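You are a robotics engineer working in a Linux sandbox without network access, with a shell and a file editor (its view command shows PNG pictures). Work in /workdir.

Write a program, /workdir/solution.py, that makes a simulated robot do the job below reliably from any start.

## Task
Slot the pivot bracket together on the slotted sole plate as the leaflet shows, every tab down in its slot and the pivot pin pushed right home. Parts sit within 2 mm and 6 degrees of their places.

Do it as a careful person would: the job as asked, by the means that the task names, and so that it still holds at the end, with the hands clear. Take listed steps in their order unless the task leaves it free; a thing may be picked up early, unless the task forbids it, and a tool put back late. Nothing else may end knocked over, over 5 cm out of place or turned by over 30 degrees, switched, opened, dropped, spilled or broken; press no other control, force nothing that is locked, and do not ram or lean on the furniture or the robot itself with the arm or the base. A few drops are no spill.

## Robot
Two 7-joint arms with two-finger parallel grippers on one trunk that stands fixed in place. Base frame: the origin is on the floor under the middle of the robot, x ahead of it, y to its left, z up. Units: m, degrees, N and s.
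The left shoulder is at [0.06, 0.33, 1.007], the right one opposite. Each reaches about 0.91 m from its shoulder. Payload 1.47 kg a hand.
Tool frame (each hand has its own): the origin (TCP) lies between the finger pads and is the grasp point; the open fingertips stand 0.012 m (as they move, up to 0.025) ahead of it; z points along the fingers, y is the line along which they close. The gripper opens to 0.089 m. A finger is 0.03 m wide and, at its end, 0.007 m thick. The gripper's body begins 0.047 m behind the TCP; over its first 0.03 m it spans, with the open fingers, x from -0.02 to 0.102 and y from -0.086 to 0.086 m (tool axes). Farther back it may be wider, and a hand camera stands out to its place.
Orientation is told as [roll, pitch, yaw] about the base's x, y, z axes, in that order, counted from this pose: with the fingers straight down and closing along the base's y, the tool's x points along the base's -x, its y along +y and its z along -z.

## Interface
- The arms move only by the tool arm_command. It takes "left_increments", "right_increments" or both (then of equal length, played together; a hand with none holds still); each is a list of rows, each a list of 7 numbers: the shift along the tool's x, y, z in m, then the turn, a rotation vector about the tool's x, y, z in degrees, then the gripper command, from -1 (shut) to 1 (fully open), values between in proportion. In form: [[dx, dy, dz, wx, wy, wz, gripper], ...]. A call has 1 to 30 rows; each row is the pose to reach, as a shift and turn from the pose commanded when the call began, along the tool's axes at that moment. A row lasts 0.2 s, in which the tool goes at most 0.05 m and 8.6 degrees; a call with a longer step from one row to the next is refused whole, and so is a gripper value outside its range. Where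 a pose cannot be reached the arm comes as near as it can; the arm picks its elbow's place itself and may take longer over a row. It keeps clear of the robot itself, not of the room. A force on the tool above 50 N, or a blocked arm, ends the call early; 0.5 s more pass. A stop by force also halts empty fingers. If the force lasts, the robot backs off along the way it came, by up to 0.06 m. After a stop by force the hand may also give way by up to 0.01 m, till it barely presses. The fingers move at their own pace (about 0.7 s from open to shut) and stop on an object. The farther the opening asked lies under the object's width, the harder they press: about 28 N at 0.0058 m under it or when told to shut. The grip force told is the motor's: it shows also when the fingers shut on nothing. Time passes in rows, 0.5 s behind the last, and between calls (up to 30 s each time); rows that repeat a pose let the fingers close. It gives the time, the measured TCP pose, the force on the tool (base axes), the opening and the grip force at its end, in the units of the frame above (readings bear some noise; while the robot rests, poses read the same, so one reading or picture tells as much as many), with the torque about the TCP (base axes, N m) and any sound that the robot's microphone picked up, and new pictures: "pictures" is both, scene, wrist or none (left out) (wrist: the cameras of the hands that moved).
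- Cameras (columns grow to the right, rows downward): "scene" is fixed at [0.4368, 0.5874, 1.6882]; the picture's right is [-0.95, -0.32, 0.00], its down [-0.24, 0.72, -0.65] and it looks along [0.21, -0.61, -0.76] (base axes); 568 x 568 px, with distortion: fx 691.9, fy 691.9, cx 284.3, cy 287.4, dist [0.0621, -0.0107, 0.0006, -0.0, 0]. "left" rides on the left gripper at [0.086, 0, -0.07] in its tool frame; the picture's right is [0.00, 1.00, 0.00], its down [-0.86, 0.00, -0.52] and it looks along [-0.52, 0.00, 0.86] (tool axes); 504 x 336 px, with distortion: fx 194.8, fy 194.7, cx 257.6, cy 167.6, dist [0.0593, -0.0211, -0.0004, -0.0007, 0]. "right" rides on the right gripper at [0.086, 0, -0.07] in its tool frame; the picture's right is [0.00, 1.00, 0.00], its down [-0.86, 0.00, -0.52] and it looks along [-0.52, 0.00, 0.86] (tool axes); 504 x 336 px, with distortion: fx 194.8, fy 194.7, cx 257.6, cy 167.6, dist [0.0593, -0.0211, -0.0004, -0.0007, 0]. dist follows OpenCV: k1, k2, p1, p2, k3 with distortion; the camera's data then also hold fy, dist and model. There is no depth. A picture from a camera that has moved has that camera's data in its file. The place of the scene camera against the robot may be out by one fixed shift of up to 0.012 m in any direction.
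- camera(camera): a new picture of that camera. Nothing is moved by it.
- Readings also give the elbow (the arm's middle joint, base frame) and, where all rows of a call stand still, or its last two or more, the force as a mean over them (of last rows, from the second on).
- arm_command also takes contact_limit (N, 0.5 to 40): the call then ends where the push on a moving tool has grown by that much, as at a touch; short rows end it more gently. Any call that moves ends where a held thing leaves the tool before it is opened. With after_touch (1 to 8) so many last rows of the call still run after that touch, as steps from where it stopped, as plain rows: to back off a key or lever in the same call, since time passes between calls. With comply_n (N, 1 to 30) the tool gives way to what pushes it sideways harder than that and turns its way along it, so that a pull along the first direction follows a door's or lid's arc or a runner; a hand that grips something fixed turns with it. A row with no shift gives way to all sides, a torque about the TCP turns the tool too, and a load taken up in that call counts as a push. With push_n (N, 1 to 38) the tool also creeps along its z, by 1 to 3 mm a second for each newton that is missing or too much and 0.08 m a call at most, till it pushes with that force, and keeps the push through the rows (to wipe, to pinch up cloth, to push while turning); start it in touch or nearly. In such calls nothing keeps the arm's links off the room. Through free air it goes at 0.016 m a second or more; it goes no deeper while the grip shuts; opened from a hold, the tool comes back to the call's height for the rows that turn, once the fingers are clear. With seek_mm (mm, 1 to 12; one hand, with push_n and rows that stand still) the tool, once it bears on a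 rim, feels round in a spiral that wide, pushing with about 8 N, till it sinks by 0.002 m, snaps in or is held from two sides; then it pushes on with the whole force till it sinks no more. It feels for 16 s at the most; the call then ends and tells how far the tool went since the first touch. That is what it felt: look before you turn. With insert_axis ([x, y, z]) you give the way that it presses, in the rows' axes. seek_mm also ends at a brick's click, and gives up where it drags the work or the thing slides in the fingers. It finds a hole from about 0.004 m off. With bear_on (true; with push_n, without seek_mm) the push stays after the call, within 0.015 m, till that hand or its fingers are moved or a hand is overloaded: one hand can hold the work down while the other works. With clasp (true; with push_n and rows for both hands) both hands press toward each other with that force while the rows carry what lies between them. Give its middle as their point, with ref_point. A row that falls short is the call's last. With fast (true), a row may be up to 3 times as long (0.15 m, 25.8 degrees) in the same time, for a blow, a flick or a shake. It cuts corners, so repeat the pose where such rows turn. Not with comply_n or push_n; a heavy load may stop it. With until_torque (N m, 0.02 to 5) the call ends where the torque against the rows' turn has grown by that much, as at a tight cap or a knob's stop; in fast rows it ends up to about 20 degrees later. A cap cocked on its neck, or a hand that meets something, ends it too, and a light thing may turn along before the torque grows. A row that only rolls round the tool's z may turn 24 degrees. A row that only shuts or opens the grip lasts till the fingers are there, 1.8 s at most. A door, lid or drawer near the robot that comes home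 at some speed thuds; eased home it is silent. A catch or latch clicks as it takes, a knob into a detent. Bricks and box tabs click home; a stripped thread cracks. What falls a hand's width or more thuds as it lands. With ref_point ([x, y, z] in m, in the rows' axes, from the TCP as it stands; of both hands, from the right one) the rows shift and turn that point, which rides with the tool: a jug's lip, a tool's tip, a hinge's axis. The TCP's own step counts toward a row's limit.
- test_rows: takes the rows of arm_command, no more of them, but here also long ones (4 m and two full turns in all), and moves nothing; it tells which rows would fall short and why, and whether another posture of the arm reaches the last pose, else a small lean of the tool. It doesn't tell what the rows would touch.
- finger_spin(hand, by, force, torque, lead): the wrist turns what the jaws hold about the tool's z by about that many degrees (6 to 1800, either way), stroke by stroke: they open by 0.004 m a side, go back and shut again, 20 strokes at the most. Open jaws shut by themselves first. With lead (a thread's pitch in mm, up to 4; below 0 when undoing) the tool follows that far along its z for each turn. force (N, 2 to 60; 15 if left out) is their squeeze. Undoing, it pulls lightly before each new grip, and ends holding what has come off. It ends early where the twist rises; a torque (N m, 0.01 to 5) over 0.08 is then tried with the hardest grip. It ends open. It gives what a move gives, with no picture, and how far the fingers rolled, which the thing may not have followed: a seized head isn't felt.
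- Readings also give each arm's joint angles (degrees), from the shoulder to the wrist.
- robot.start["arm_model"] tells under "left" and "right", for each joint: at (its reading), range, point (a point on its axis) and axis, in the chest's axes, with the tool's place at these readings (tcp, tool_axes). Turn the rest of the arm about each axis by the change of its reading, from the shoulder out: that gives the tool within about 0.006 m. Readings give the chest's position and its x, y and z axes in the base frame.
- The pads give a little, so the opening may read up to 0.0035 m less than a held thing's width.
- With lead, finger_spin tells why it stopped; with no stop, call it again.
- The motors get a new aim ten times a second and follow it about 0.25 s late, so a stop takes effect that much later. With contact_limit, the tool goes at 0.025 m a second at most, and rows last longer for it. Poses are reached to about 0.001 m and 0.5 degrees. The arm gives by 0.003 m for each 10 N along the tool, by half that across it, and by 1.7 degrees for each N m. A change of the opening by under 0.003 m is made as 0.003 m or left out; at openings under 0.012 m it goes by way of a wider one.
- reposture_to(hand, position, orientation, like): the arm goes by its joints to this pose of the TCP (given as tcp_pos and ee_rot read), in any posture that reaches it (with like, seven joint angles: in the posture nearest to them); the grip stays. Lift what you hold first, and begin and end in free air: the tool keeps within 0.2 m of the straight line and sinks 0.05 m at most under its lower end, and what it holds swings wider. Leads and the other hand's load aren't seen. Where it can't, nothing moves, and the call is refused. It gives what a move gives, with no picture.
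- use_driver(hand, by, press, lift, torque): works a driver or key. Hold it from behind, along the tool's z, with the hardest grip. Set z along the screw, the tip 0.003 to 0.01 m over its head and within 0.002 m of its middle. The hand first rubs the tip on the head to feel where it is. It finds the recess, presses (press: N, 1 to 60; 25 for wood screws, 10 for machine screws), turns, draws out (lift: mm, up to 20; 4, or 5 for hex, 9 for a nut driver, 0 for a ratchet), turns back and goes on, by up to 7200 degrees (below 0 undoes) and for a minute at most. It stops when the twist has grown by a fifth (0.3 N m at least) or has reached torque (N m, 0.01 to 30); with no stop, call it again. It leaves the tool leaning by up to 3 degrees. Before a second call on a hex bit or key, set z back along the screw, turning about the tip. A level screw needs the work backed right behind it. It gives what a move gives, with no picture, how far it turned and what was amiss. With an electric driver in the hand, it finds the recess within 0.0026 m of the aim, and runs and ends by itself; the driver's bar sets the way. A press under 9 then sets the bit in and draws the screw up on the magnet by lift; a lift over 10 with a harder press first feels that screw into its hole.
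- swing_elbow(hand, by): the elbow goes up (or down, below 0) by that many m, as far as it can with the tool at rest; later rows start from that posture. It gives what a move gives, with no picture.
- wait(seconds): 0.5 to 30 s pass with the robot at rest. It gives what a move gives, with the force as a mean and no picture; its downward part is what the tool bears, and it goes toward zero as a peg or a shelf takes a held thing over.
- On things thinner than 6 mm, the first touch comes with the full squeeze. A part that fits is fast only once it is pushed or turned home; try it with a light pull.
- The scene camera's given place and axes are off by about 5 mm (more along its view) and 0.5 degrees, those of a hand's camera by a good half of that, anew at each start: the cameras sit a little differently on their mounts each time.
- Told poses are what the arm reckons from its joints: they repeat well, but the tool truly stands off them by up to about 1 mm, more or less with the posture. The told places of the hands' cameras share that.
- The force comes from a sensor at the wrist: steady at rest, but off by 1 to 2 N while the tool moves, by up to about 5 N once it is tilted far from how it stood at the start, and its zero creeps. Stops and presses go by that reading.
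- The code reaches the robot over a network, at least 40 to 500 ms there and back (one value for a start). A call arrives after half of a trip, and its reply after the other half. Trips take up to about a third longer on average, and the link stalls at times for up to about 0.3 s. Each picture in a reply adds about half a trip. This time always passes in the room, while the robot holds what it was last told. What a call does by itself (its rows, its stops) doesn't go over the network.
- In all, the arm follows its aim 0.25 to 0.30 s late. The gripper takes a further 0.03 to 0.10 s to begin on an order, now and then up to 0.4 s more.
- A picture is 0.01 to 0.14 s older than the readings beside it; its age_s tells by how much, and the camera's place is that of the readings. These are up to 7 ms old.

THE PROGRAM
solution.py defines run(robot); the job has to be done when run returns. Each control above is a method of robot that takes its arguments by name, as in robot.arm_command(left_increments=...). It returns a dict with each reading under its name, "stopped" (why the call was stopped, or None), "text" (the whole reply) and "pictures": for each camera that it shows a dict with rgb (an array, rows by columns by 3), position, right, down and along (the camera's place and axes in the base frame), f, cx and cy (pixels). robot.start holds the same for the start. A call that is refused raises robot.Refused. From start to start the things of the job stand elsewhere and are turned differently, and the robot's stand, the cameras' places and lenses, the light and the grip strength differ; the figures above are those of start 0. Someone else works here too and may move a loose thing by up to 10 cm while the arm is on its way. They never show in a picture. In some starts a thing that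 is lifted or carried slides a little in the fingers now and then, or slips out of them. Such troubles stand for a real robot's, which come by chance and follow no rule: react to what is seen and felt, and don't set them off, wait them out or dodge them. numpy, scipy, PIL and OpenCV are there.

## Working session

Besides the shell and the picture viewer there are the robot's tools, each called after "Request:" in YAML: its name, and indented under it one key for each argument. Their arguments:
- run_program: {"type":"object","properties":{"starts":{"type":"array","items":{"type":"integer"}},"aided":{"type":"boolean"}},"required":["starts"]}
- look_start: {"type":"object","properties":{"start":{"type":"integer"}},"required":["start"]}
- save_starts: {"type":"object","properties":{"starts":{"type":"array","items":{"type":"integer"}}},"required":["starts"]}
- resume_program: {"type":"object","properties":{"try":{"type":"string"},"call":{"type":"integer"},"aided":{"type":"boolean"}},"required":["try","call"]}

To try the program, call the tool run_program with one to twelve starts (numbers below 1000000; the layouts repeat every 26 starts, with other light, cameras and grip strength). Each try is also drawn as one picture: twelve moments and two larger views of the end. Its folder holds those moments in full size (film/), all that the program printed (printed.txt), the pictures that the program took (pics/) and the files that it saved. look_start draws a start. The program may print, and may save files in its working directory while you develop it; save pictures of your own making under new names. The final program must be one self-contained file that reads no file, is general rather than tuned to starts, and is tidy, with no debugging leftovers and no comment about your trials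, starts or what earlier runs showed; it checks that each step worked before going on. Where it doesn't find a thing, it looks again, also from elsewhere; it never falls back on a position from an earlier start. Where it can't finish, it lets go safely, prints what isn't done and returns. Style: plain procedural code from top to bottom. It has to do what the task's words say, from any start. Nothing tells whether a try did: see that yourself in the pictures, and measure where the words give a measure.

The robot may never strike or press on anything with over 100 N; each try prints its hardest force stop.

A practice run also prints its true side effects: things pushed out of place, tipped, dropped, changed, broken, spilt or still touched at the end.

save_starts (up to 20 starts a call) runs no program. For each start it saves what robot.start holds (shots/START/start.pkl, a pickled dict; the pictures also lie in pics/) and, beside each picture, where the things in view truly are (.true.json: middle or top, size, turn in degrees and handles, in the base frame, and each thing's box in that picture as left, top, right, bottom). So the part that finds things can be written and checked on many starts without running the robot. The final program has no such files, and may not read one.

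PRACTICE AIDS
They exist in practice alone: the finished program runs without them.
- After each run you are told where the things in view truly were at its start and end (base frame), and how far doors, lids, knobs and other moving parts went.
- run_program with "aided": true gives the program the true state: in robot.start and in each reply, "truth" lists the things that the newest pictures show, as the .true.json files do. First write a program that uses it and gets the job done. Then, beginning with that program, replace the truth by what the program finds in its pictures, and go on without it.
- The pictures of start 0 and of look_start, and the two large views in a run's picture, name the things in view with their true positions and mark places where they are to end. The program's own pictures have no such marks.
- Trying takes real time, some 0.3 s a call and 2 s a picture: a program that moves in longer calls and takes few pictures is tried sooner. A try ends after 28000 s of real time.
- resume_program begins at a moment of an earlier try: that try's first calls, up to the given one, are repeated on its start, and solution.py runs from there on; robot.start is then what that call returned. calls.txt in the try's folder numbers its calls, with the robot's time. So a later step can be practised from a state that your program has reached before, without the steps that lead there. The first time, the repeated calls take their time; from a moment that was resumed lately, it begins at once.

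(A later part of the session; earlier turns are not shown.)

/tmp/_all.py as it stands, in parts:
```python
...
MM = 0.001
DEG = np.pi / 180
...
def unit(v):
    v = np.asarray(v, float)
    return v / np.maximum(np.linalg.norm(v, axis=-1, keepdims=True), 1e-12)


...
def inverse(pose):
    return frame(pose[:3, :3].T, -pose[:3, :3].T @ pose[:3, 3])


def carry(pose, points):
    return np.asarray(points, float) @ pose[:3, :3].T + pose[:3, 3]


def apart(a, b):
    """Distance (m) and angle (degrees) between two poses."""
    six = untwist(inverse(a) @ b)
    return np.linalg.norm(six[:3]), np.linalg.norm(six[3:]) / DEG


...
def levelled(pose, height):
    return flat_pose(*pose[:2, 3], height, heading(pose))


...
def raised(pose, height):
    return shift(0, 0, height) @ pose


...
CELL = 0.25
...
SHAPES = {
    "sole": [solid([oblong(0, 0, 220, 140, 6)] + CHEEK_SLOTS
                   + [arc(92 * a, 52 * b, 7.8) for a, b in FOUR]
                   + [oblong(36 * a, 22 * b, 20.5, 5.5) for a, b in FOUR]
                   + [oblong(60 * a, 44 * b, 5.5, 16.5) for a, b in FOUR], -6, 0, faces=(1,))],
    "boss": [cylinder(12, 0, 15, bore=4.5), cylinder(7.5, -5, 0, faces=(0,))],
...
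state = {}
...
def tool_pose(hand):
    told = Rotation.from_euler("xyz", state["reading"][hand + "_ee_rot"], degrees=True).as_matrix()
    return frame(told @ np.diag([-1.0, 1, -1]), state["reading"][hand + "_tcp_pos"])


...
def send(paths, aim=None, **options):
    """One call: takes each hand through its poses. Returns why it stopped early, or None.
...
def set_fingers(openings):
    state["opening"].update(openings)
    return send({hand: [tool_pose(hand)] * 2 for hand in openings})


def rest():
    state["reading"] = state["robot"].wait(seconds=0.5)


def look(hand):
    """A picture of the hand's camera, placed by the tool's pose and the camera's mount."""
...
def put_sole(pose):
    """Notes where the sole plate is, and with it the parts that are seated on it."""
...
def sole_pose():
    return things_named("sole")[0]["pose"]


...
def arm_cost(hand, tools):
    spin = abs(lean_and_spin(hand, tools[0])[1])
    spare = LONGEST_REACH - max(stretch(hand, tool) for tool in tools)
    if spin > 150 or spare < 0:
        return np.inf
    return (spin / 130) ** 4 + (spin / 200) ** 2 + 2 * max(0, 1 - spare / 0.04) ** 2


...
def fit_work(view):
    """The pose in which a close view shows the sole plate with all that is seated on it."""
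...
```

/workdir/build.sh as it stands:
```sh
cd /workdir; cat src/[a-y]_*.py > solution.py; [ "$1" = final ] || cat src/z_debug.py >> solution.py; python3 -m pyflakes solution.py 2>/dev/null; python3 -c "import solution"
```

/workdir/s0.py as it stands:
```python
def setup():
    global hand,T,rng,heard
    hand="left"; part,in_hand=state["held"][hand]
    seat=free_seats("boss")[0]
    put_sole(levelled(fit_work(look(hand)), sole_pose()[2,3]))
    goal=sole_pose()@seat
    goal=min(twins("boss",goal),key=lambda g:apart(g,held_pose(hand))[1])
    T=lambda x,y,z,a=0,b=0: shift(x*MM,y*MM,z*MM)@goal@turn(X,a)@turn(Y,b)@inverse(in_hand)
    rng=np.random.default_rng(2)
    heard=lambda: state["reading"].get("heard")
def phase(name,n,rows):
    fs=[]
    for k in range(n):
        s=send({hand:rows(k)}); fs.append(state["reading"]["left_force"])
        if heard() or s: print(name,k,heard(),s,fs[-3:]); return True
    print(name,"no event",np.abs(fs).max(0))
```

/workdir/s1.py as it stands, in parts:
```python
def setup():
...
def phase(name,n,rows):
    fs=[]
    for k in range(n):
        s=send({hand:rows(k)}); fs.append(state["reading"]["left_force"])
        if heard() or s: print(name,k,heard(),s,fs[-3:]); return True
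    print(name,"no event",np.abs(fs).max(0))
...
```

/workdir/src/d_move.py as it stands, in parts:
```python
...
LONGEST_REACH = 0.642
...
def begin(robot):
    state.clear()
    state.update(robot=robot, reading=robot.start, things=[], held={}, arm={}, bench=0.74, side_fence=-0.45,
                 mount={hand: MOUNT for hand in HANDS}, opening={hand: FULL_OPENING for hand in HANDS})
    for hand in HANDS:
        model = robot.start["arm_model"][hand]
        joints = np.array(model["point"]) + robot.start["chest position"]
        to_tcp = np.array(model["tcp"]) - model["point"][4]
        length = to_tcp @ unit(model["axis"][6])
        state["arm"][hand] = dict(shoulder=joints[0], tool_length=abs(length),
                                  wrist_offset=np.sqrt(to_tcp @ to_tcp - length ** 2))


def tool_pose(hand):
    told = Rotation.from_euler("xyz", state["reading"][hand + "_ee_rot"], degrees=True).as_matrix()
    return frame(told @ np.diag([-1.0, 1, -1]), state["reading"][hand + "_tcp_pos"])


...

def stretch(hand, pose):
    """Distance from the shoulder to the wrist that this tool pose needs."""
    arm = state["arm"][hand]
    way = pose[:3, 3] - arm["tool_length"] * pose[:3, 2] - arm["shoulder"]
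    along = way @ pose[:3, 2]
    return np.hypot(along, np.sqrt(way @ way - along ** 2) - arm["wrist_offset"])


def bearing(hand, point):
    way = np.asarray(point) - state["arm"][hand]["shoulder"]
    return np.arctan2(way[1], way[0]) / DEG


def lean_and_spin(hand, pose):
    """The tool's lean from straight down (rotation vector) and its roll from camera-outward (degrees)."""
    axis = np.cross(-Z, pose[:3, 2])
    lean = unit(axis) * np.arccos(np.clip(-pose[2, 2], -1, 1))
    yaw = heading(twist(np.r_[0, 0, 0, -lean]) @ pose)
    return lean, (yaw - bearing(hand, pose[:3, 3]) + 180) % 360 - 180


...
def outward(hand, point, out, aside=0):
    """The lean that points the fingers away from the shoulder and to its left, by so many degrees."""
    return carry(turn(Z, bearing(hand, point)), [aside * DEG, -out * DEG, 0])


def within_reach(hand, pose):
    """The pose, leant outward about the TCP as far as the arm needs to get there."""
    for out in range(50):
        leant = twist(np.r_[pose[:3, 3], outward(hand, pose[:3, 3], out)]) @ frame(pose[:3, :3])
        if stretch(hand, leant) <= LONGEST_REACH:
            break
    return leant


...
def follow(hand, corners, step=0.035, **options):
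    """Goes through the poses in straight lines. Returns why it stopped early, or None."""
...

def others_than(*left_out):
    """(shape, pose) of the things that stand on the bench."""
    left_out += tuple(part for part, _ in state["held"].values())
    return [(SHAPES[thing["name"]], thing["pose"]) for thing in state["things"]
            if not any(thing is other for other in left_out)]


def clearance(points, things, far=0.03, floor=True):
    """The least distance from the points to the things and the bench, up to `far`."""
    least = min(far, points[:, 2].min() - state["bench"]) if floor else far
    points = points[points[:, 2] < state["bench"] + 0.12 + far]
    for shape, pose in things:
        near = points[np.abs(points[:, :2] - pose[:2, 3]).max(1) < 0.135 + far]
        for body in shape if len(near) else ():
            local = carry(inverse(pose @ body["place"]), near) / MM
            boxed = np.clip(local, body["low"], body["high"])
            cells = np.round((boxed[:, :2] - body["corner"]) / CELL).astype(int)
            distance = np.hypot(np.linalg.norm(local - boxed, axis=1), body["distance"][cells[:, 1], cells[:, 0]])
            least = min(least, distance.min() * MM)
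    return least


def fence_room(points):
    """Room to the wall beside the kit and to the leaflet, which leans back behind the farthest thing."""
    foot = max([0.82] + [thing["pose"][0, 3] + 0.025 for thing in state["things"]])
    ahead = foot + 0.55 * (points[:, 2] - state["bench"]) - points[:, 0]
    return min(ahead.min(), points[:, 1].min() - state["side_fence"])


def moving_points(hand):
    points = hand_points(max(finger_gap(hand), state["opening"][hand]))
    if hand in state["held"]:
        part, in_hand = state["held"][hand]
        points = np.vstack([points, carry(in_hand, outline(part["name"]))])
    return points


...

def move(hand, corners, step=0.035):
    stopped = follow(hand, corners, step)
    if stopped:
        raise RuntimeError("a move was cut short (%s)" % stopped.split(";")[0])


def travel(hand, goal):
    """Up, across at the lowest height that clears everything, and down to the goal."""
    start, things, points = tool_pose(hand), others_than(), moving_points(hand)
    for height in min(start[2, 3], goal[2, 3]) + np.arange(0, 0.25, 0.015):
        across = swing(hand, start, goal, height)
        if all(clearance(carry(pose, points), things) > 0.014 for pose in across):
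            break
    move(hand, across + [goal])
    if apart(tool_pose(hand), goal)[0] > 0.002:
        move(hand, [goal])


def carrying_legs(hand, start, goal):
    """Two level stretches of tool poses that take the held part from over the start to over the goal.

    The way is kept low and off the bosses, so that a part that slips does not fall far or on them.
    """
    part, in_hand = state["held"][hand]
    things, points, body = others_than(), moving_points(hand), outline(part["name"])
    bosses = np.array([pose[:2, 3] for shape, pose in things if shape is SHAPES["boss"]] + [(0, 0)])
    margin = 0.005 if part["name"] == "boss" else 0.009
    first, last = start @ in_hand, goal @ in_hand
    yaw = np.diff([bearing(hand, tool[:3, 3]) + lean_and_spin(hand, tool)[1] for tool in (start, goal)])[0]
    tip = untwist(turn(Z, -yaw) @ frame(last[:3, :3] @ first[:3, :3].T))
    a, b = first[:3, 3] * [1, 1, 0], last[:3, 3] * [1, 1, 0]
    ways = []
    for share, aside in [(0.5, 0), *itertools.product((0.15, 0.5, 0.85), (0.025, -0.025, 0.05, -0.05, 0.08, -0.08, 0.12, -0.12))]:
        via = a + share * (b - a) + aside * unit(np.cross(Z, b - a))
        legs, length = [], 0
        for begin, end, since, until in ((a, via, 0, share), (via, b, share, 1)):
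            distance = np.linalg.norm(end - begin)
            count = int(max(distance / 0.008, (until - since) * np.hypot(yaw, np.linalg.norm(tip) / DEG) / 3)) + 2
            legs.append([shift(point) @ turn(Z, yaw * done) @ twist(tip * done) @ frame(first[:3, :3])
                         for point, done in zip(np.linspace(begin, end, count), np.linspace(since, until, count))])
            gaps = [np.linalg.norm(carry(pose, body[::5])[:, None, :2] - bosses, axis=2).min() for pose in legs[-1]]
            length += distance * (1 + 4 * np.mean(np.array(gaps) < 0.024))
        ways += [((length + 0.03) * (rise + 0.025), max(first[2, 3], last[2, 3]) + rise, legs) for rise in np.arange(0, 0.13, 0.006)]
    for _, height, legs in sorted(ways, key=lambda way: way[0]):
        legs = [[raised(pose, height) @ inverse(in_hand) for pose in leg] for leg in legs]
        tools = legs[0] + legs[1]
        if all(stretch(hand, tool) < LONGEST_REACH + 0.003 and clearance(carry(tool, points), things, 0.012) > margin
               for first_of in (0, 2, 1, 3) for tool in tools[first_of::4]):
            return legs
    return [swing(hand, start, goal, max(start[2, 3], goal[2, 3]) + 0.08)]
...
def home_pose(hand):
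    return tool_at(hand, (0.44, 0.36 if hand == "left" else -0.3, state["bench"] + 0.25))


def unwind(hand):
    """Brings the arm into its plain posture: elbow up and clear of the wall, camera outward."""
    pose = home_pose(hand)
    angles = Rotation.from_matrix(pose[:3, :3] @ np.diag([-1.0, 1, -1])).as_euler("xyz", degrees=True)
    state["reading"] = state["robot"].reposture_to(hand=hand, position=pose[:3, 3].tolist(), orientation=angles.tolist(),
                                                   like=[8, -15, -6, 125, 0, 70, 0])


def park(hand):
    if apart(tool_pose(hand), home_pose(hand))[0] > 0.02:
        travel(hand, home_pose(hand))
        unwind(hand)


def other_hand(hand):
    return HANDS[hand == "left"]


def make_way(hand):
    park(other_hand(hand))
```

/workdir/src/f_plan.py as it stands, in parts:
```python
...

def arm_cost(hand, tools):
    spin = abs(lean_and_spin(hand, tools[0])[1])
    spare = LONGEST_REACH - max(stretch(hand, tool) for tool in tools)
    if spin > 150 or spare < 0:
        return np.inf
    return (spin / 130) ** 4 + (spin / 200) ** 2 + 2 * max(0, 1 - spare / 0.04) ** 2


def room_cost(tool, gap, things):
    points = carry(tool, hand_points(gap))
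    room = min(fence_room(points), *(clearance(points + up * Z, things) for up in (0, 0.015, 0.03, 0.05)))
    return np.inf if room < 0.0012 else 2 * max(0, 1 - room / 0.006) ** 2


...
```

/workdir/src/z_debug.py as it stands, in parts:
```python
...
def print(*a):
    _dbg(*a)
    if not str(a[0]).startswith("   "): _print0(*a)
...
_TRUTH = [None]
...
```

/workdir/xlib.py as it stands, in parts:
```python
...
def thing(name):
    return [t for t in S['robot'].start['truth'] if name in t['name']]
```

Request:
resume_program:
  try: "024_start6"
  call: 195

```text
start 6: the program ran to its end; ended at 486 s after 13 calls; force stops 0; side effects: ram boss on the floor; ram boss on the floor; ram boss on the floor; ram boss is still touched; picture: runs/027_start6/film.png
truly, at the start (base frame, m): slotted sole plate middle [0.676, -0.064, 0.743], turned -92.0 degrees; long rib middle [0.71, 0.195, 0.771], turned -90.0 degrees; sloped cross rib middle [0.61, 0.195, 0.769], turned -90.0 degrees; round-topped cheek plate middle [0.765, -0.247, 0.799], turned -90.0 degrees; long rib middle [0.76, 0.195, 0.771], turned -90.0 degrees; sloped cross rib middle [0.66, 0.195, 0.769], turned -90.0 degrees; round-topped cheek plate middle [0.765, -0.333, 0.799], turned -90.0 degrees; narrow deck plate middle [0.67, -0.29, 0.765], turned -90.0 degrees; threaded weld boss middle [0.543, 0.166, 0.75], turned -3.0 degrees; threaded weld boss middle [0.566, -0.144, 0.75], turned -179.0 degrees; threaded weld boss middle [0.545, -0.038, 0.75], turned 2.0 degrees; threaded weld boss middle [0.563, 0.036, 0.75], turned 74.0 degrees; pivot pin middle [0.584, -0.29, 0.764], turned 0.0 degrees
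truly, at the end (base frame, m): 
0 [0.4, -0.3, -0.8] None None
1 [0.2, -0.3, -0.6] None None
2 [0.3, -0.4, -0.6] None None
3 [0.0, -0.2, -1.1] None None
4 [-1.3, 4.1, 0.5] None None
5 [0.4, 4.9, 0.3] None None
6 [0.9, 4.8, 0.1] None None
7 [0.1, -0.4, -0.8] thud, thud, thud, thud None
```

```bash
cd /workdir && cat s0.py > s1.py; cat >> s1.py <<'E'
def steps(name,n,dz,rows=1,z0=40):
    send({hand:[T(-30,-40,z0)]*4}); aim=tool_pose(hand); aim=T(-30,-40,z0); E=[]
    o=inverse(aim)
    for k in range(n):
        new=[raised(aim,dz*MM*(j+1)/rows) for j in range(rows)]
        send({hand:new},aim); aim=new[-1]; E.append((tool_pose(hand)-aim)[:3,3]/MM)
    E=np.array(E); print(name,"x",np.round(E[:,0],1),"y",np.round(E[:,1],1),"z",np.round(E[:,2],1))
def run2():
    setup()
    send({hand:[T(0,0,z) for z in (20,30,40)]}); send({hand:[T(-30*s,-40*s,40) for s in (.3,.6,1)]})
    steps("zero",8,0); steps("half",10,-.5); steps("three",8,-3); steps("three/10",8,-3,10)
    send({hand:[T(-30,-40,z) for z in (14,10,8,8)]})
    if phase("flat taps",25,lambda k:[T(-30,-40,5+3.5*np.cos(j*2*np.pi/10)) for j in range(30)]): return
    send({hand:[T(-30,-40,12)]+[T(-30*(1-s),-40*(1-s),12) for s in (.25,.5,.75,1,1)]})
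    for k in range(25):
        send({hand:[T(0,0,z) for z in (7,5.5,4.5,3.7)]}); f=state["reading"]["left_force"]
        set_fingers({hand:0.036})
        if heard(): print("drop",k,heard()); return
        send({hand:[T(0,0,z) for z in (2,0)]}); set_fingers({hand:0})
        if heard(): print("regrip",k,heard()); return
        g=state["reading"]["left_force"]
        send({hand:[T(0,0,z) for z in (3,6,9)]})
        if heard(): print("lift",k,heard()); return
        print(k,f,g)
E
python3 mkres.py 024_start6 47 s1.py
```

```text
195 420.3 s camera
```

Request:
resume_program:
  try: "024_start6"
  call: 195

```text
start 6: the program ran to its end; ended at 663 s after 70 calls; force stops 0; side effects: ram boss on the floor; picture: runs/028_start6/film.png
truly, at the start (base frame, m): slotted sole plate middle [0.676, -0.064, 0.743], turned -92.0 degrees; long rib middle [0.71, 0.195, 0.771], turned -90.0 degrees; sloped cross rib middle [0.61, 0.195, 0.769], turned -90.0 degrees; round-topped cheek plate middle [0.765, -0.247, 0.799], turned -90.0 degrees; long rib middle [0.76, 0.195, 0.771], turned -90.0 degrees; sloped cross rib middle [0.66, 0.195, 0.769], turned -90.0 degrees; round-topped cheek plate middle [0.765, -0.333, 0.799], turned -90.0 degrees; narrow deck plate middle [0.67, -0.29, 0.765], turned -90.0 degrees; threaded weld boss middle [0.543, 0.166, 0.75], turned -3.0 degrees; threaded weld boss middle [0.566, -0.144, 0.75], turned -179.0 degrees; threaded weld boss middle [0.545, -0.038, 0.75], turned 2.0 degrees; threaded weld boss middle [0.563, 0.036, 0.75], turned 74.0 degrees; pivot pin middle [0.584, -0.29, 0.764], turned 0.0 degrees
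truly, at the end (base frame, m): slotted sole plate middle [0.661, -0.034, 0.743], turned -95.0 degrees; long rib middle [0.71, 0.195, 0.771], turned -90.0 degrees; sloped cross rib middle [0.61, 0.195, 0.769], turned -90.0 degrees; round-topped cheek plate middle [0.765, -0.247, 0.799], turned -90.0 degrees; long rib middle [0.76, 0.195, 0.771], turned -90.0 degrees; sloped cross rib middle [0.66, 0.195, 0.769], turned -90.0 degrees; round-topped cheek plate middle [0.765, -0.333, 0.799], turned -90.0 degrees; narrow deck plate middle [0.67, -0.29, 0.765], turned -90.0 degrees; threaded weld boss middle [0.63, -0.279, 0.752], turned 91.0 degrees; threaded weld boss middle [-0.07, -0.31, 0.032], turned -87.0 degrees; threaded weld boss middle [0.694, -0.106, 0.758], turned -36.0 degrees; threaded weld boss middle [0.722, 0.053, 0.756], turned 79.0 degrees; pivot pin middle [0.584, -0.29, 0.764], turned 0.0 degrees; bracket leaflet middle [0.965, -0.189, 0.873], turned -82.0 degrees; short frame tube middle [0.76, 0.401, 0.752], turned 0.0 degrees; blue stop pin middle [0.643, 0.404, 0.768], turned -90.0 degrees
zero x [0.4 0.4 0.4 0.4 0.4 0.4 0.4 0.4] y [ 0.1 -0.  -0.  -0.  -0.   0.1 -0.   0.1] z [-0.2 -0.2 -0.2 -0.2 -0.2 -0.2 -0.2 -0.2]
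half x [ 0.3 -0.1 -0.1 -0.1 -0.1 -0.1 -0.1 -0.2 -0.2 -0.2] y [ 0.5  0.1  0.1  0.1  0.1  0.1  0.1 -0.  -0.1 -0.1] z [ 0.7  0.4  0.7 -0.1  0.6 -0.1  0.5 -0.4  0.3  0.7]
three x [-0.2 -0.1 -0.  -0.2 -0.1 -0.1 -0.   0.1] y [-0.1 -0.  -0.   0.1  0.1 -0.3 -0.1 -0.1] z [-0.9 -0.8 -0.9 -0.4 -0.5 -0.7 -0.8 -1.4]
three/10 x [-0.3 -0.3 -0.5 -0.4 -0.6 -0.6 -0.6 -0.1] y [0.4 0.4 0.4 0.5 0.4 0.2 0.3 0.2] z [ 1.2  0.4  1.  -0.2  0.5 -0.1  0.8  0.2]
flat taps no event [0.4 1.  1.3]
drop 0 thud, thud, thud, thud
```

```bash
cd /workdir && cat s0.py > s1.py; cat >> s1.py <<'E'
def tell():
    look(hand); t=_TRUTH[0]
    print([(x["centre"],x["yaw"],x["tilt"]) for x in t if "sole" in x["name"] or "boss" in x["name"]])
def run2():
    setup()
    send({hand:[T(0,0,z) for z in (12,14,14)]})
    send({hand:[T(-20*s,40*s,14) for s in np.linspace(.1,1,10)]+[T(-20,40,14)]*2})
    send({hand:[T(-20-3*s,40,14) for s in np.linspace(.1,1,5)]})
    send({hand:[T(-52,40,z) for z in (14,14,14,10,7,4,2,1,1)]})
    send({hand:[T(-52,40-j,0.7) for j in range(12)]})
    tell()
    for k in range(14):
        s=send({hand:[T(-52,29-(k*10+j)*0.2,0.7) for j in range(10)]})
        print(k,state["reading"]["left_force"],heard(),s)
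        h=heard(); tell()
        if h or s: break
E
python3 mkres.py 024_start6 47 s1.py
```

```text
195 420.3 s camera
```

Request:
resume_program:
  try: "024_start6"
  call: 195
  aided: true

```text
start 6: the program ran to its end; ended at 482 s after 35 calls; force stops 0; side effects: ram boss is still touched; picture: runs/029_start6/film.png
truly, at the start (base frame, m): slotted sole plate middle [0.676, -0.064, 0.743], turned -92.0 degrees; long rib middle [0.71, 0.195, 0.771], turned -90.0 degrees; sloped cross rib middle [0.61, 0.195, 0.769], turned -90.0 degrees; round-topped cheek plate middle [0.765, -0.247, 0.799], turned -90.0 degrees; long rib middle [0.76, 0.195, 0.771], turned -90.0 degrees; sloped cross rib middle [0.66, 0.195, 0.769], turned -90.0 degrees; round-topped cheek plate middle [0.765, -0.333, 0.799], turned -90.0 degrees; narrow deck plate middle [0.67, -0.29, 0.765], turned -90.0 degrees; threaded weld boss middle [0.543, 0.166, 0.75], turned -3.0 degrees; threaded weld boss middle [0.566, -0.144, 0.75], turned -179.0 degrees; threaded weld boss middle [0.545, -0.038, 0.75], turned 2.0 degrees; threaded weld boss middle [0.563, 0.036, 0.75], turned 74.0 degrees; pivot pin middle [0.584, -0.29, 0.764], turned 0.0 degrees
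truly, at the end (base frame, m): slotted sole plate middle [0.659, -0.064, 0.743], turned -93.0 degrees; long rib middle [0.71, 0.196, 0.771], turned -90.0 degrees; sloped cross rib middle [0.61, 0.195, 0.769], turned -90.0 degrees; round-topped cheek plate middle [0.765, -0.247, 0.799], turned -90.0 degrees; long rib middle [0.76, 0.195, 0.771], turned -90.0 degrees; sloped cross rib middle [0.66, 0.195, 0.769], turned -90.0 degrees; round-topped cheek plate middle [0.765, -0.333, 0.799], turned -90.0 degrees; narrow deck plate middle [0.67, -0.29, 0.765], turned -90.0 degrees; threaded weld boss middle [0.602, -0.153, 0.751], turned -5.0 degrees; threaded weld boss middle [0.611, 0.031, 0.751], turned 177.0 degrees; threaded weld boss middle [0.706, -0.158, 0.751], turned -10.0 degrees; threaded weld boss middle [0.663, 0.054, 0.752], turned 87.0 degrees; pivot pin middle [0.584, -0.29, 0.764], turned 0.0 degrees; blue stop pin middle [0.643, 0.404, 0.768], turned -90.0 degrees; blue stop pin middle [0.587, 0.404, 0.768], turned -90.0 degrees; short frame tube middle [0.76, 0.401, 0.752], turned 0.0 degrees
), ([0.663, 0.08, 0.752], 88.0, 0)]
2 [0.3, 4.3, -0.3] None None
[([0.66, -0.041, 0.743], -93.0, 0), ([0.603, -0.131, 0.751], -5.0, 0), ([0.612, 0.054, 0.751], 178.0, 0), ([0.707, -0.135, 0.751], -10.0, 0), ([0.664, 0.077, 0.753], 87.0, 0)]
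3 [0.5, 4.6, 0.3] None None
[([0.66, -0.043, 0.743], -92.0, 0), ([0.604, -0.133, 0.751], -5.0, 0), ([0.611, 0.052, 0.751], 178.0, 0), ([0.707, -0.137, 0.751], -10.0, 0), ([0.663, 0.074, 0.752], 87.0, 0)]
4 [0.0, 5.4, 0.4] None None
[([0.659, -0.045, 0.743], -92.0, 0), ([0.604, -0.136, 0.751], -5.0, 0), ([0.611, 0.049, 0.751], 178.0, 0), ([0.707, -0.139, 0.751], -9.0, 0), ([0.662, 0.072, 0.751], 87.0, 1)]
5 [0.8, 5.2, -0.6] None None
[([0.659, -0.048, 0.743], -92.0, 0), ([0.603, -0.138, 0.751], -5.0, 0), ([0.611, 0.047, 0.751], 178.0, 0), ([0.707, -0.142, 0.751], -9.0, 0), ([0.662, 0.07, 0.752], 87.0, 0)]
6 [0.0, 4.4, 0.2] None None
[([0.659, -0.051, 0.743], -92.0, 0), ([0.603, -0.141, 0.751], -5.0, 0), ([0.611, 0.044, 0.751], 178.0, 0), ([0.707, -0.144, 0.751], -10.0, 0), ([0.663, 0.067, 0.751], 87.0, 0)]
7 [0.4, 5.0, -0.5] None None
[([0.659, -0.051, 0.743], -92.0, 0), ([0.603, -0.141, 0.751], -5.0, 0), ([0.611, 0.044, 0.751], 178.0, 0), ([0.707, -0.145, 0.751], -9.0, 0), ([0.662, 0.067, 0.752], 87.0, 0)]
8 [0.2, 4.5, -0.6] None None
[([0.659, -0.054, 0.743], -92.0, 0), ([0.603, -0.144, 0.751], -5.0, 0), ([0.611, 0.041, 0.751], 178.0, 0), ([0.707, -0.148, 0.751], -10.0, 0), ([0.663, 0.064, 0.752], 88.0, 0)]
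9 [0.0, 4.4, 0.8] None None
[([0.659, -0.057, 0.743], -92.0, 0), ([0.603, -0.147, 0.751], -5.0, 0), ([0.611, 0.038, 0.751], 178.0, 0), ([0.707, -0.151, 0.751], -10.0, 0), ([0.662, 0.061, 0.753], 87.0, 0)]
10 [-0.5, 5.0, 0.2] None None
[([0.659, -0.057, 0.743], -92.0, 0), ([0.603, -0.147, 0.751], -5.0, 0), ([0.611, 0.038, 0.751], 178.0, 0), ([0.707, -0.151, 0.751], -10.0, 0), ([0.663, 0.061, 0.751], 87.0, 0)]
11 [0.0, 5.0, -0.3] None None
[([0.659, -0.059, 0.743], -92.0, 0), ([0.603, -0.15, 0.751], -5.0, 0), ([0.611, 0.035, 0.751], 178.0, 0), ([0.707, -0.153, 0.751], -10.0, 0), ([0.662, 0.058, 0.752], 87.0, 0)]
12 [0.5, 5.7, -0.2] None None
[([0.659, -0.061, 0.743], -93.0, 0), ([0.603, -0.151, 0.751], -5.0, 0), ([0.611, 0.034, 0.751], 178.0, 0), ([0.706, -0.155, 0.751], -10.0, 0), ([0.663, 0.057, 0.752], 88.0, 0)]
13 [0.0, 5.4, 0.5] None None
[([0.659, -0.064, 0.743], -93.0, 0), ([0.602, -0.153, 0.751], -5.0, 0), ([0.611, 0.031, 0.751], 177.0, 0), ([0.706, -0.158, 0.751], -10.0, 0), ([0.663, 0.054, 0.752], 87.0, 1)]
```

```bash
cd /workdir && cat s0.py > s1.py; cat >> s1.py <<'E'
def cycle(name,x,y,z,n):
    for k in range(n):
        send({hand:[T(x,y,z+h) for h in (7,5.5,4.5,3.7)]}); f=state["reading"]["left_force"]; h=heard()
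        rest()
        if h or heard(): print(name,"descent",k,f); return True
        set_fingers({hand:0.036})
        if heard(): print(name,"drop",k,heard(),f); return True
        send({hand:[T(x,y,z+h) for h in (2,0)]}); set_fingers({hand:0})
        if heard(): print(name,"regrip",k,heard()); return True
        g=state["reading"]["left_force"]
        send({hand:[T(x,y,z+h) for h in (3,6,9)]})
        if heard(): print(name,"lift",k,heard()); return True
        print(name,k,f,g)
def run2():
    setup()
    send({hand:[T(0,0,z) for z in (14,16)]}); send({hand:[T(-30*s,-40*s,16) for s in (.3,.6,1,1)]})
    if cycle("flat",-30,-40,5,12): return
    send({hand:[T(-30*(1-s),-40*(1-s),14) for s in (.25,.5,.75,1,1)]})
    put_sole(levelled(fit_work(look(hand)), sole_pose()[2,3]))
    cycle("hole",0,0,0,15)
E
python3 mkres.py 024_start6 47 s1.py
```

```text
195 420.3 s camera
```

Request:
resume_program:
  try: "024_start6"
  call: 195

```text
start 6: the program ran to its end; ended at 667 s after 167 calls; force stops 0; side effects: ram boss is still touched; picture: runs/030_start6/film.png
truly, at the start (base frame, m): slotted sole plate middle [0.676, -0.064, 0.743], turned -92.0 degrees; long rib middle [0.71, 0.195, 0.771], turned -90.0 degrees; sloped cross rib middle [0.61, 0.195, 0.769], turned -90.0 degrees; round-topped cheek plate middle [0.765, -0.247, 0.799], turned -90.0 degrees; long rib middle [0.76, 0.195, 0.771], turned -90.0 degrees; sloped cross rib middle [0.66, 0.195, 0.769], turned -90.0 degrees; round-topped cheek plate middle [0.765, -0.333, 0.799], turned -90.0 degrees; narrow deck plate middle [0.67, -0.29, 0.765], turned -90.0 degrees; threaded weld boss middle [0.543, 0.166, 0.75], turned -3.0 degrees; threaded weld boss middle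 [0.566, -0.144, 0.75], turned -179.0 degrees; threaded weld boss middle [0.545, -0.038, 0.75], turned 2.0 degrees; threaded weld boss middle [0.563, 0.036, 0.75], turned 74.0 degrees; pivot pin middle [0.584, -0.29, 0.764], turned 0.0 degrees
truly, at the end (base frame, m): slotted sole plate middle [0.66, -0.037, 0.743], turned -92.0 degrees; long rib middle [0.71, 0.195, 0.771], turned -90.0 degrees; sloped cross rib middle [0.61, 0.195, 0.769], turned -90.0 degrees; round-topped cheek plate middle [0.765, -0.247, 0.799], turned -90.0 degrees; long rib middle [0.76, 0.195, 0.771], turned -90.0 degrees; sloped cross rib middle [0.66, 0.195, 0.769], turned -90.0 degrees; round-topped cheek plate middle [0.765, -0.333, 0.799], turned -90.0 degrees; narrow deck plate middle [0.67, -0.29, 0.765], turned -90.0 degrees; threaded weld boss middle [0.604, -0.128, 0.751], turned -4.0 degrees; threaded weld boss middle [0.611, 0.057, 0.751], turned 178.0 degrees; threaded weld boss middle [0.708, -0.131, 0.751], turned -9.0 degrees; threaded weld boss middle [0.714, 0.053, 0.76], turned 89.0 degrees; pivot pin middle [0.584, -0.29, 0.764], turned 0.0 degrees; bracket leaflet middle [0.965, -0.189, 0.873], turned -82.0 degrees; short frame tube middle [0.76, 0.401, 0.752], turned 0.0 degrees; blue stop pin middle [0.643, 0.404, 0.768], turned -90.0 degrees
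flat 0 [0.1, -0.3, -0.8] [0.1, -0.3, -0.5]
flat 1 [0.2, -0.5, -1.0] [-0.1, 0.2, -0.2]
flat 2 [0.1, -0.2, -0.7] [0.3, -0.8, -0.2]
flat 3 [0.1, -0.3, -0.6] [0.0, -0.2, -0.3]
flat 4 [0.0, -0.4, -0.7] [0.0, -0.1, 1.6]
flat 5 [0.0, -0.3, -0.6] [0.4, -0.4, 0.1]
flat 6 [0.3, -0.2, -0.5] [0.2, -0.2, -0.2]
flat 7 [0.0, -0.4, -0.9] [0.3, -0.3, -0.1]
flat 8 [0.1, -0.3, -0.6] [0.2, -0.2, -0.2]
flat 9 [0.2, -0.2, -0.7] [0.0, -0.5, 0.1]
flat 10 [-0.1, -0.6, -0.8] [-0.1, -0.5, 0.0]
flat 11 [0.0, -0.6, -0.4] [-0.1, -0.3, 0.1]
hole 0 [-0.8, 0.0, 3.1] [0.2, -0.7, 0.0]
hole 1 [0.0, -0.3, -0.2] [-0.1, -0.5, 0.1]
hole 2 [0.3, 0.0, -0.3] [0.4, -0.5, 0.0]
hole 3 [0.2, -1.4, 0.7] [0.1, -0.5, 0.1]
hole 4 [0.3, -0.2, -0.3] [0.2, -0.7, -0.1]
hole 5 [0.3, -0.9, -0.8] [0.2, -0.4, 0.0]
hole 6 [0.1, -0.6, -0.6] [0.3, -0.9, 0.3]
hole 7 [-0.1, -0.9, -0.5] [0.5, -0.9, 0.1]
hole 8 [0.3, -0.9, -0.6] [0.2, -0.7, -0.1]
hole 9 [0.2, -0.4, -0.9] [0.0, -0.9, -0.2]
hole 10 [-0.2, -0.2, -0.7] [0.3, -0.3, 0.2]
hole 11 [0.4, -0.5, -0.2] [0.6, -0.7, 0.1]
hole 12 [0.0, -0.6, -0.7] [0.3, -0.6, 0.0]
hole 13 [-0.2, -0.7, -0.9] [0.3, -0.9, -0.2]
hole 14 [0.2, -0.6, -0.2] [0.3, -0.4, -0.1]
```

```bash
cd /workdir && cat > q.py <<'E'
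import re,glob,numpy as np,collections
S=collections.defaultdict(list)
for f in sorted(glob.glob('runs/02[34]*/log.txt')):
    rows=[]
    for l in open(f):
        if l.startswith('   =='): name=re.match(r'   == (.*?) (left|right)',l)[1]; rows=[]
        m=re.match(r'\s+feel (\d+) \[(.*?)\] \[(.*?)\] \[(.*?)\]',l)
        if m: rows.append([int(m[1])]+[float(x) for g in (2,3,4) for x in m[g].split()])
        if l.startswith('   in '): S[name].append(np.array(rows))
for n,L in S.items():
    lat=[np.hypot(r[:,7],r[:,8]) for r in L]
    print(n,len(L),'steps',np.percentile([len(r) for r in L],[25,50,75,90,100]),'max lat',np.percentile([x.max() for x in lat],[25,50,75,90,100]).round(1),'readings>2.5:',sum((x>2.5).sum() for x in lat),'>3.5:',sum((x>3.5).sum() for x in lat),'|Tz|max',np.percentile([np.abs(r[:,12]).max() for r in L],[50,90,100]).round(2))
for r in S['boss']:
    if len(r)>7 or np.hypot(r[:,7],r[:,8]).max()>2.5: print(' '.join('%.1f/%.1f/%.1f'%(a[3],np.hypot(a[7],a[8]),a[9]) for a in r[2:14]))
E
python3 q.py
```

```text
boss 49 steps [ 6.  6.  7.  8. 27.] max lat [1.4 2.  2.5 3.2 5.1] readings>2.5: 43 >3.5: 17 |Tz|max [0.02 0.03 0.05]
long rib 20 steps [ 6.   7.   8.  24.1 26. ] max lat [1.5 2.5 3.3 3.8 4.7] readings>2.5: 27 >3.5: 6 |Tz|max [0.06 0.21 0.24]
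cross rib 20 steps [17.  19.  21.  22.2 36. ] max lat [2.  2.7 3.5 4.6 5. ] readings>2.5: 27 >3.5: 10 |Tz|max [0.05 0.14 0.31]
deck 10 steps [6.  6.  7.  7.1 8. ] max lat [0.9 1.2 1.3 1.6 3.1] readings>2.5: 1 >3.5: 0 |Tz|max [0.04 0.12 0.16]
cheek 18 steps [19.  21.  24.5 29.  39. ] max lat [1.6 2.2 3.  3.2 3.5] readings>2.5: 18 >3.5: 1 |Tz|max [0.02 0.04 0.17]
pin 8 steps [28.75 31.5  32.5  35.2  38.  ] max lat [1.3 1.6 2.1 3.  3.9] readings>2.5: 2 >3.5: 1 |Tz|max [0.06 0.12 0.13]
5.4/0.1/0.0 1.8/0.3/0.2 -0.0/0.7/1.9 -0.0/2.5/5.5
4.3/0.4/-0.1 0.7/1.4/-0.3 0.0/1.6/4.0 0.0/1.6/4.3 0.0/2.9/6.5
4.7/0.5/0.6 2.8/2.2/0.9 2.9/2.7/5.1 2.8/1.2/4.7 2.8/2.0/6.4 2.8/1.8/3.9 2.8/2.7/3.4 2.8/2.8/3.1 3.1/3.8/4.1 3.0/4.2/3.9 3.0/3.8/3.9 3.0/3.4/2.3
5.2/0.2/0.3 2.1/0.6/0.3 0.2/1.2/3.8 0.3/3.1/6.0
6.6/0.2/-0.3 3.9/0.4/-0.5 1.2/0.6/-0.1 -0.0/1.5/1.6 -0.0/0.8/4.2 -0.1/1.8/7.0
6.5/0.2/-0.1 3.7/0.4/0.3 0.2/0.6/0.2 -0.1/2.8/5.3
5.9/0.2/0.0 3.0/0.1/-0.3 -0.3/0.4/0.4 -0.2/3.0/5.2
3.8/0.2/0.3 -0.2/0.4/-0.3 -0.3/1.6/3.7 -0.4/4.0/6.0
6.2/0.3/-0.1 3.9/0.9/1.2 0.9/0.9/-0.1 0.2/1.3/3.1 0.1/1.6/3.2 0.1/1.3/4.9
5.9/0.3/0.0 4.0/0.9/1.0 1.9/2.7/-0.5 0.1/1.1/2.1 0.1/1.4/4.9
6.3/0.8/2.4 6.0/1.2/5.3 5.9/0.4/3.9 5.9/1.8/5.9 5.9/0.4/5.4 5.9/0.8/3.5 5.8/0.2/4.8 5.8/1.1/5.0 5.8/1.7/4.4 5.8/4.0/5.7 5.8/3.1/3.6 5.7/3.5/3.7
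5.4/0.3/0.1 2.5/0.3/0.1 -0.1/0.5/0.6 -0.3/2.8/4.6
4.7/0.6/-0.3 3.9/2.9/5.0 0.1/0.1/0.0 -0.1/3.3/5.2
5.5/0.4/0.4 3.0/0.1/0.3 0.5/0.2/0.2 0.0/1.1/3.4 0.0/0.1/4.2 -0.2/0.3/5.1
4.7/0.1/-0.1 0.4/0.5/0.0 0.3/2.5/4.6
5.2/0.1/0.1 2.8/0.4/-0.2 0.2/3.1/0.0 0.1/1.1/5.5
5.8/0.4/0.3 3.2/1.3/0.8 0.2/0.4/0.4 -0.1/3.5/3.4 -0.1/3.2/4.2 -0.1/2.2/5.8
6.1/0.1/0.0 3.4/0.1/0.1 0.9/0.3/0.0 -0.2/0.5/2.3 -0.3/0.1/4.5 -0.3/0.1/4.4 -0.3/1.9/6.9
5.9/0.6/0.7 3.3/0.6/0.9 0.9/1.0/1.4 0.4/0.4/3.8 0.3/1.1/4.3 0.3/0.7/5.7
```

```bash
cd /workdir && cp -r src src_v24 && python3 - <<'E'
import re
p='src/d_move.py'; s=open(p).read()
def sub(a,b):
    global s
    assert s.count(a)==1,(s.count(a),a)
    s=s.replace(a,b)
def cut(a,b,new):
    global s
    i=s.index(a); j=s.index(b,i); s=s[:i]+new+s[j:]
cut('        to_tcp = np.array(model["tcp"])','def tool_pose','''        to_tcp = np.array(model["tcp"]) - model["point"][4]
        length = to_tcp @ unit(model["axis"][6])
        forearm = joints[4] - joints[3]
        state["arm"][hand] = dict(shoulder=joints[0], upper=np.linalg.norm(joints[3] - joints[0]), fore=np.linalg.norm(forearm),
                                  kink=np.arccos(abs(unit(forearm) @ unit(model["axis"][4]))),
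                                  wrist_offset=np.sqrt(to_tcp @ to_tcp - length ** 2), tool_length=abs(length))


''')
cut('def stretch(','def bearing','''def to_wrist(hand, pose):
    """The line from the shoulder to the wrist that this tool pose needs."""
    arm, ahead = state["arm"][hand], pose[:3, 2]
    way = pose[:3, 3] - arm["tool_length"] * ahead - arm["shoulder"]
    return way - arm["wrist_offset"] * unit(way - (way @ ahead) * ahead)


def stretch(hand, pose):
    return np.linalg.norm(to_wrist(hand, pose))


def wrist_and_elbow(hand, pose):
    """With the elbow up: the wrist's bend (degrees; it flips over at zero) and the elbow's place."""
    arm, way = state["arm"][hand], to_wrist(hand, pose)
    distance, along = np.linalg.norm(way), unit(way)
    up = unit(Z - along[2] * along)
    dip = np.arccos(min(1, (distance ** 2 + arm["fore"] ** 2 - arm["upper"] ** 2) / (2 * distance * arm["fore"])))
    bend = np.arcsin(-pose[:3, 2] @ (np.cos(dip + arm["kink"]) * up + np.sin(dip + arm["kink"]) * along))
    return bend / DEG, arm["shoulder"] + way - arm["fore"] * (np.cos(dip) * along - np.sin(dip) * up)


''')
sub('def within_reach(','''def arm_cost(hand, tools):
    """How awkward these tool poses are for the arm; infinite where it cannot take one of them safely."""
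    spare = LONGEST_REACH - max(stretch(hand, tool) for tool in tools)
    spin = abs(lean_and_spin(hand, tools[0])[1]) if spare > 0 else np.inf
    if spin > 150:
        return np.inf
    bends, elbows = zip(*(wrist_and_elbow(hand, tool) for tool in tools))
    if min(bends) < 14 or min(elbow[1] for elbow in elbows) < state["side_fence"] + 0.085:
        return np.inf
    return (spin / 130) ** 4 + (spin / 200) ** 2 + 2 * max(0, 1 - spare / 0.04) ** 2 + max(0, 2 - min(bends) / 15) ** 2


def within_reach(''')
cut('def others_than','def fence_room','''def others_than(*left_out):
    """(shape, pose) of the things that are known to stand on the bench."""
    return [(SHAPES[thing["name"]], thing["pose"]) for thing in state["things"]
            if thing["known"] and not any(thing is other for other in left_out)]


def distances(points, things, far):
    """How far each point is from the nearest of the things, up to `far`."""
    least = np.full(len(points), far)
    low = np.flatnonzero(points[:, 2] < max([pose[2, 3] for _, pose in things], default=0) + 0.06 + far)
    for shape, pose in things:
        near = low[np.abs(points[low, :2] - pose[:2, 3]).max(1) < 0.135 + far]
        for body in shape if len(near) else ():
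            local = carry(inverse(pose @ body["place"]), points[near]) / MM
            boxed = np.clip(local, body["low"], body["high"])
            cells = np.round((boxed[:, :2] - body["corner"]) / CELL).astype(int)
            beside = body["distance"][cells[:, 1], cells[:, 0]]
            least[near] = np.minimum(least[near], np.hypot(np.linalg.norm(local - boxed, axis=1), beside) * MM)
    return least


def clearance(points, things, far=0.03):
    """The least distance from the points to the things and the bench, up to `far`."""
    return min(points[:, 2].min() - state["bench"], distances(points, things, far).min())


''')
sub('''    foot = max([0.82] + [thing["pose"][0, 3] + 0.025 for thing in state["things"]])
    ahead = foot + 0.55''','''    ahead = state["far_fence"] + 0.55''')
sub('side_fence=-0.45,','side_fence=-0.45, far_fence=0.82,')
cut('def move(','def travel','''def move(hand, corners, step=0.035):
    stopped = follow(hand, corners, step)
    distance, angle = apart(tool_pose(hand), corners[-1])
    if stopped or distance > 0.012 or angle > 5:
        raise RuntimeError("a move was cut short (%s)" % (stopped or "out of reach").split(";")[0])


''')
sub('''def travel(hand, goal):
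    """Up, across at the lowest height that clears everything, and down to the goal."""
    start, things, points = tool_pose(hand), others_than(), moving_points(hand)
''','''def travel(hand, goal):
    """Up, across at the lowest height that clears everything, and down to the goal."""
    start, things, points = tool_pose(hand), others_than(), moving_points(hand)
    unknown = any(not thing["known"] for thing in state["things"]) and not state["held"]
''')
sub('''        if all(clearance(carry(pose, points), things) > 0.014 for pose in across):
            break''','''        if all(clearance(carry(pose, points), things) > 0.014 for pose in across):
            break''')
sub('''    unknown = any(not thing["known"] for thing in state["things"]) and not state["held"]
''','')
sub('''    The way is kept low and off the bosses, so that a part that slips does not fall far or on them.
''','''    The way is kept low, short and off the bosses, so that a part that slips does not fall far or on them.
''')
sub('''    margin = 0.005 if part["name"] == "boss" else 0.009
''','''    margin, shyness = (0.005, 4) if part["name"] == "boss" else (0.008, 0.5)
''')
sub('(1 + 4 * np.mean(np.array(gaps) < 0.024))','(1 + shyness * np.mean(np.array(gaps) < 0.024))')
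cut('def unwind','def other_hand','''def unwind(hand):
    """Takes the arm home by its joints, into its plain posture: elbow up and clear of the wall, camera outward."""
    pose = home_pose(hand)
    angles = Rotation.from_matrix(pose[:3, :3] @ np.diag([-1.0, 1, -1])).as_euler("xyz", degrees=True)
    state["reading"] = state["robot"].reposture_to(hand=hand, position=pose[:3, 3].tolist(), orientation=angles.tolist(),
                                                   like=[8, -15, -6, 125, 0, 70, 0])


def park(hand):
    pose = tool_pose(hand)
    if apart(pose, home_pose(hand))[0] > 0.02:
        follow(hand, [within_reach(hand, raised(pose, max(0, state["bench"] + 0.21 - pose[2, 3])))])
        unwind(hand)


''')
s=s[:s.index('def make_way')].rstrip()+'\n'
open(p,'w').write(s)
E
grep -n "floor=False\|make_way\|GAPS\|THICKNESS" src/*.py | wc -l
```

```text
15
```

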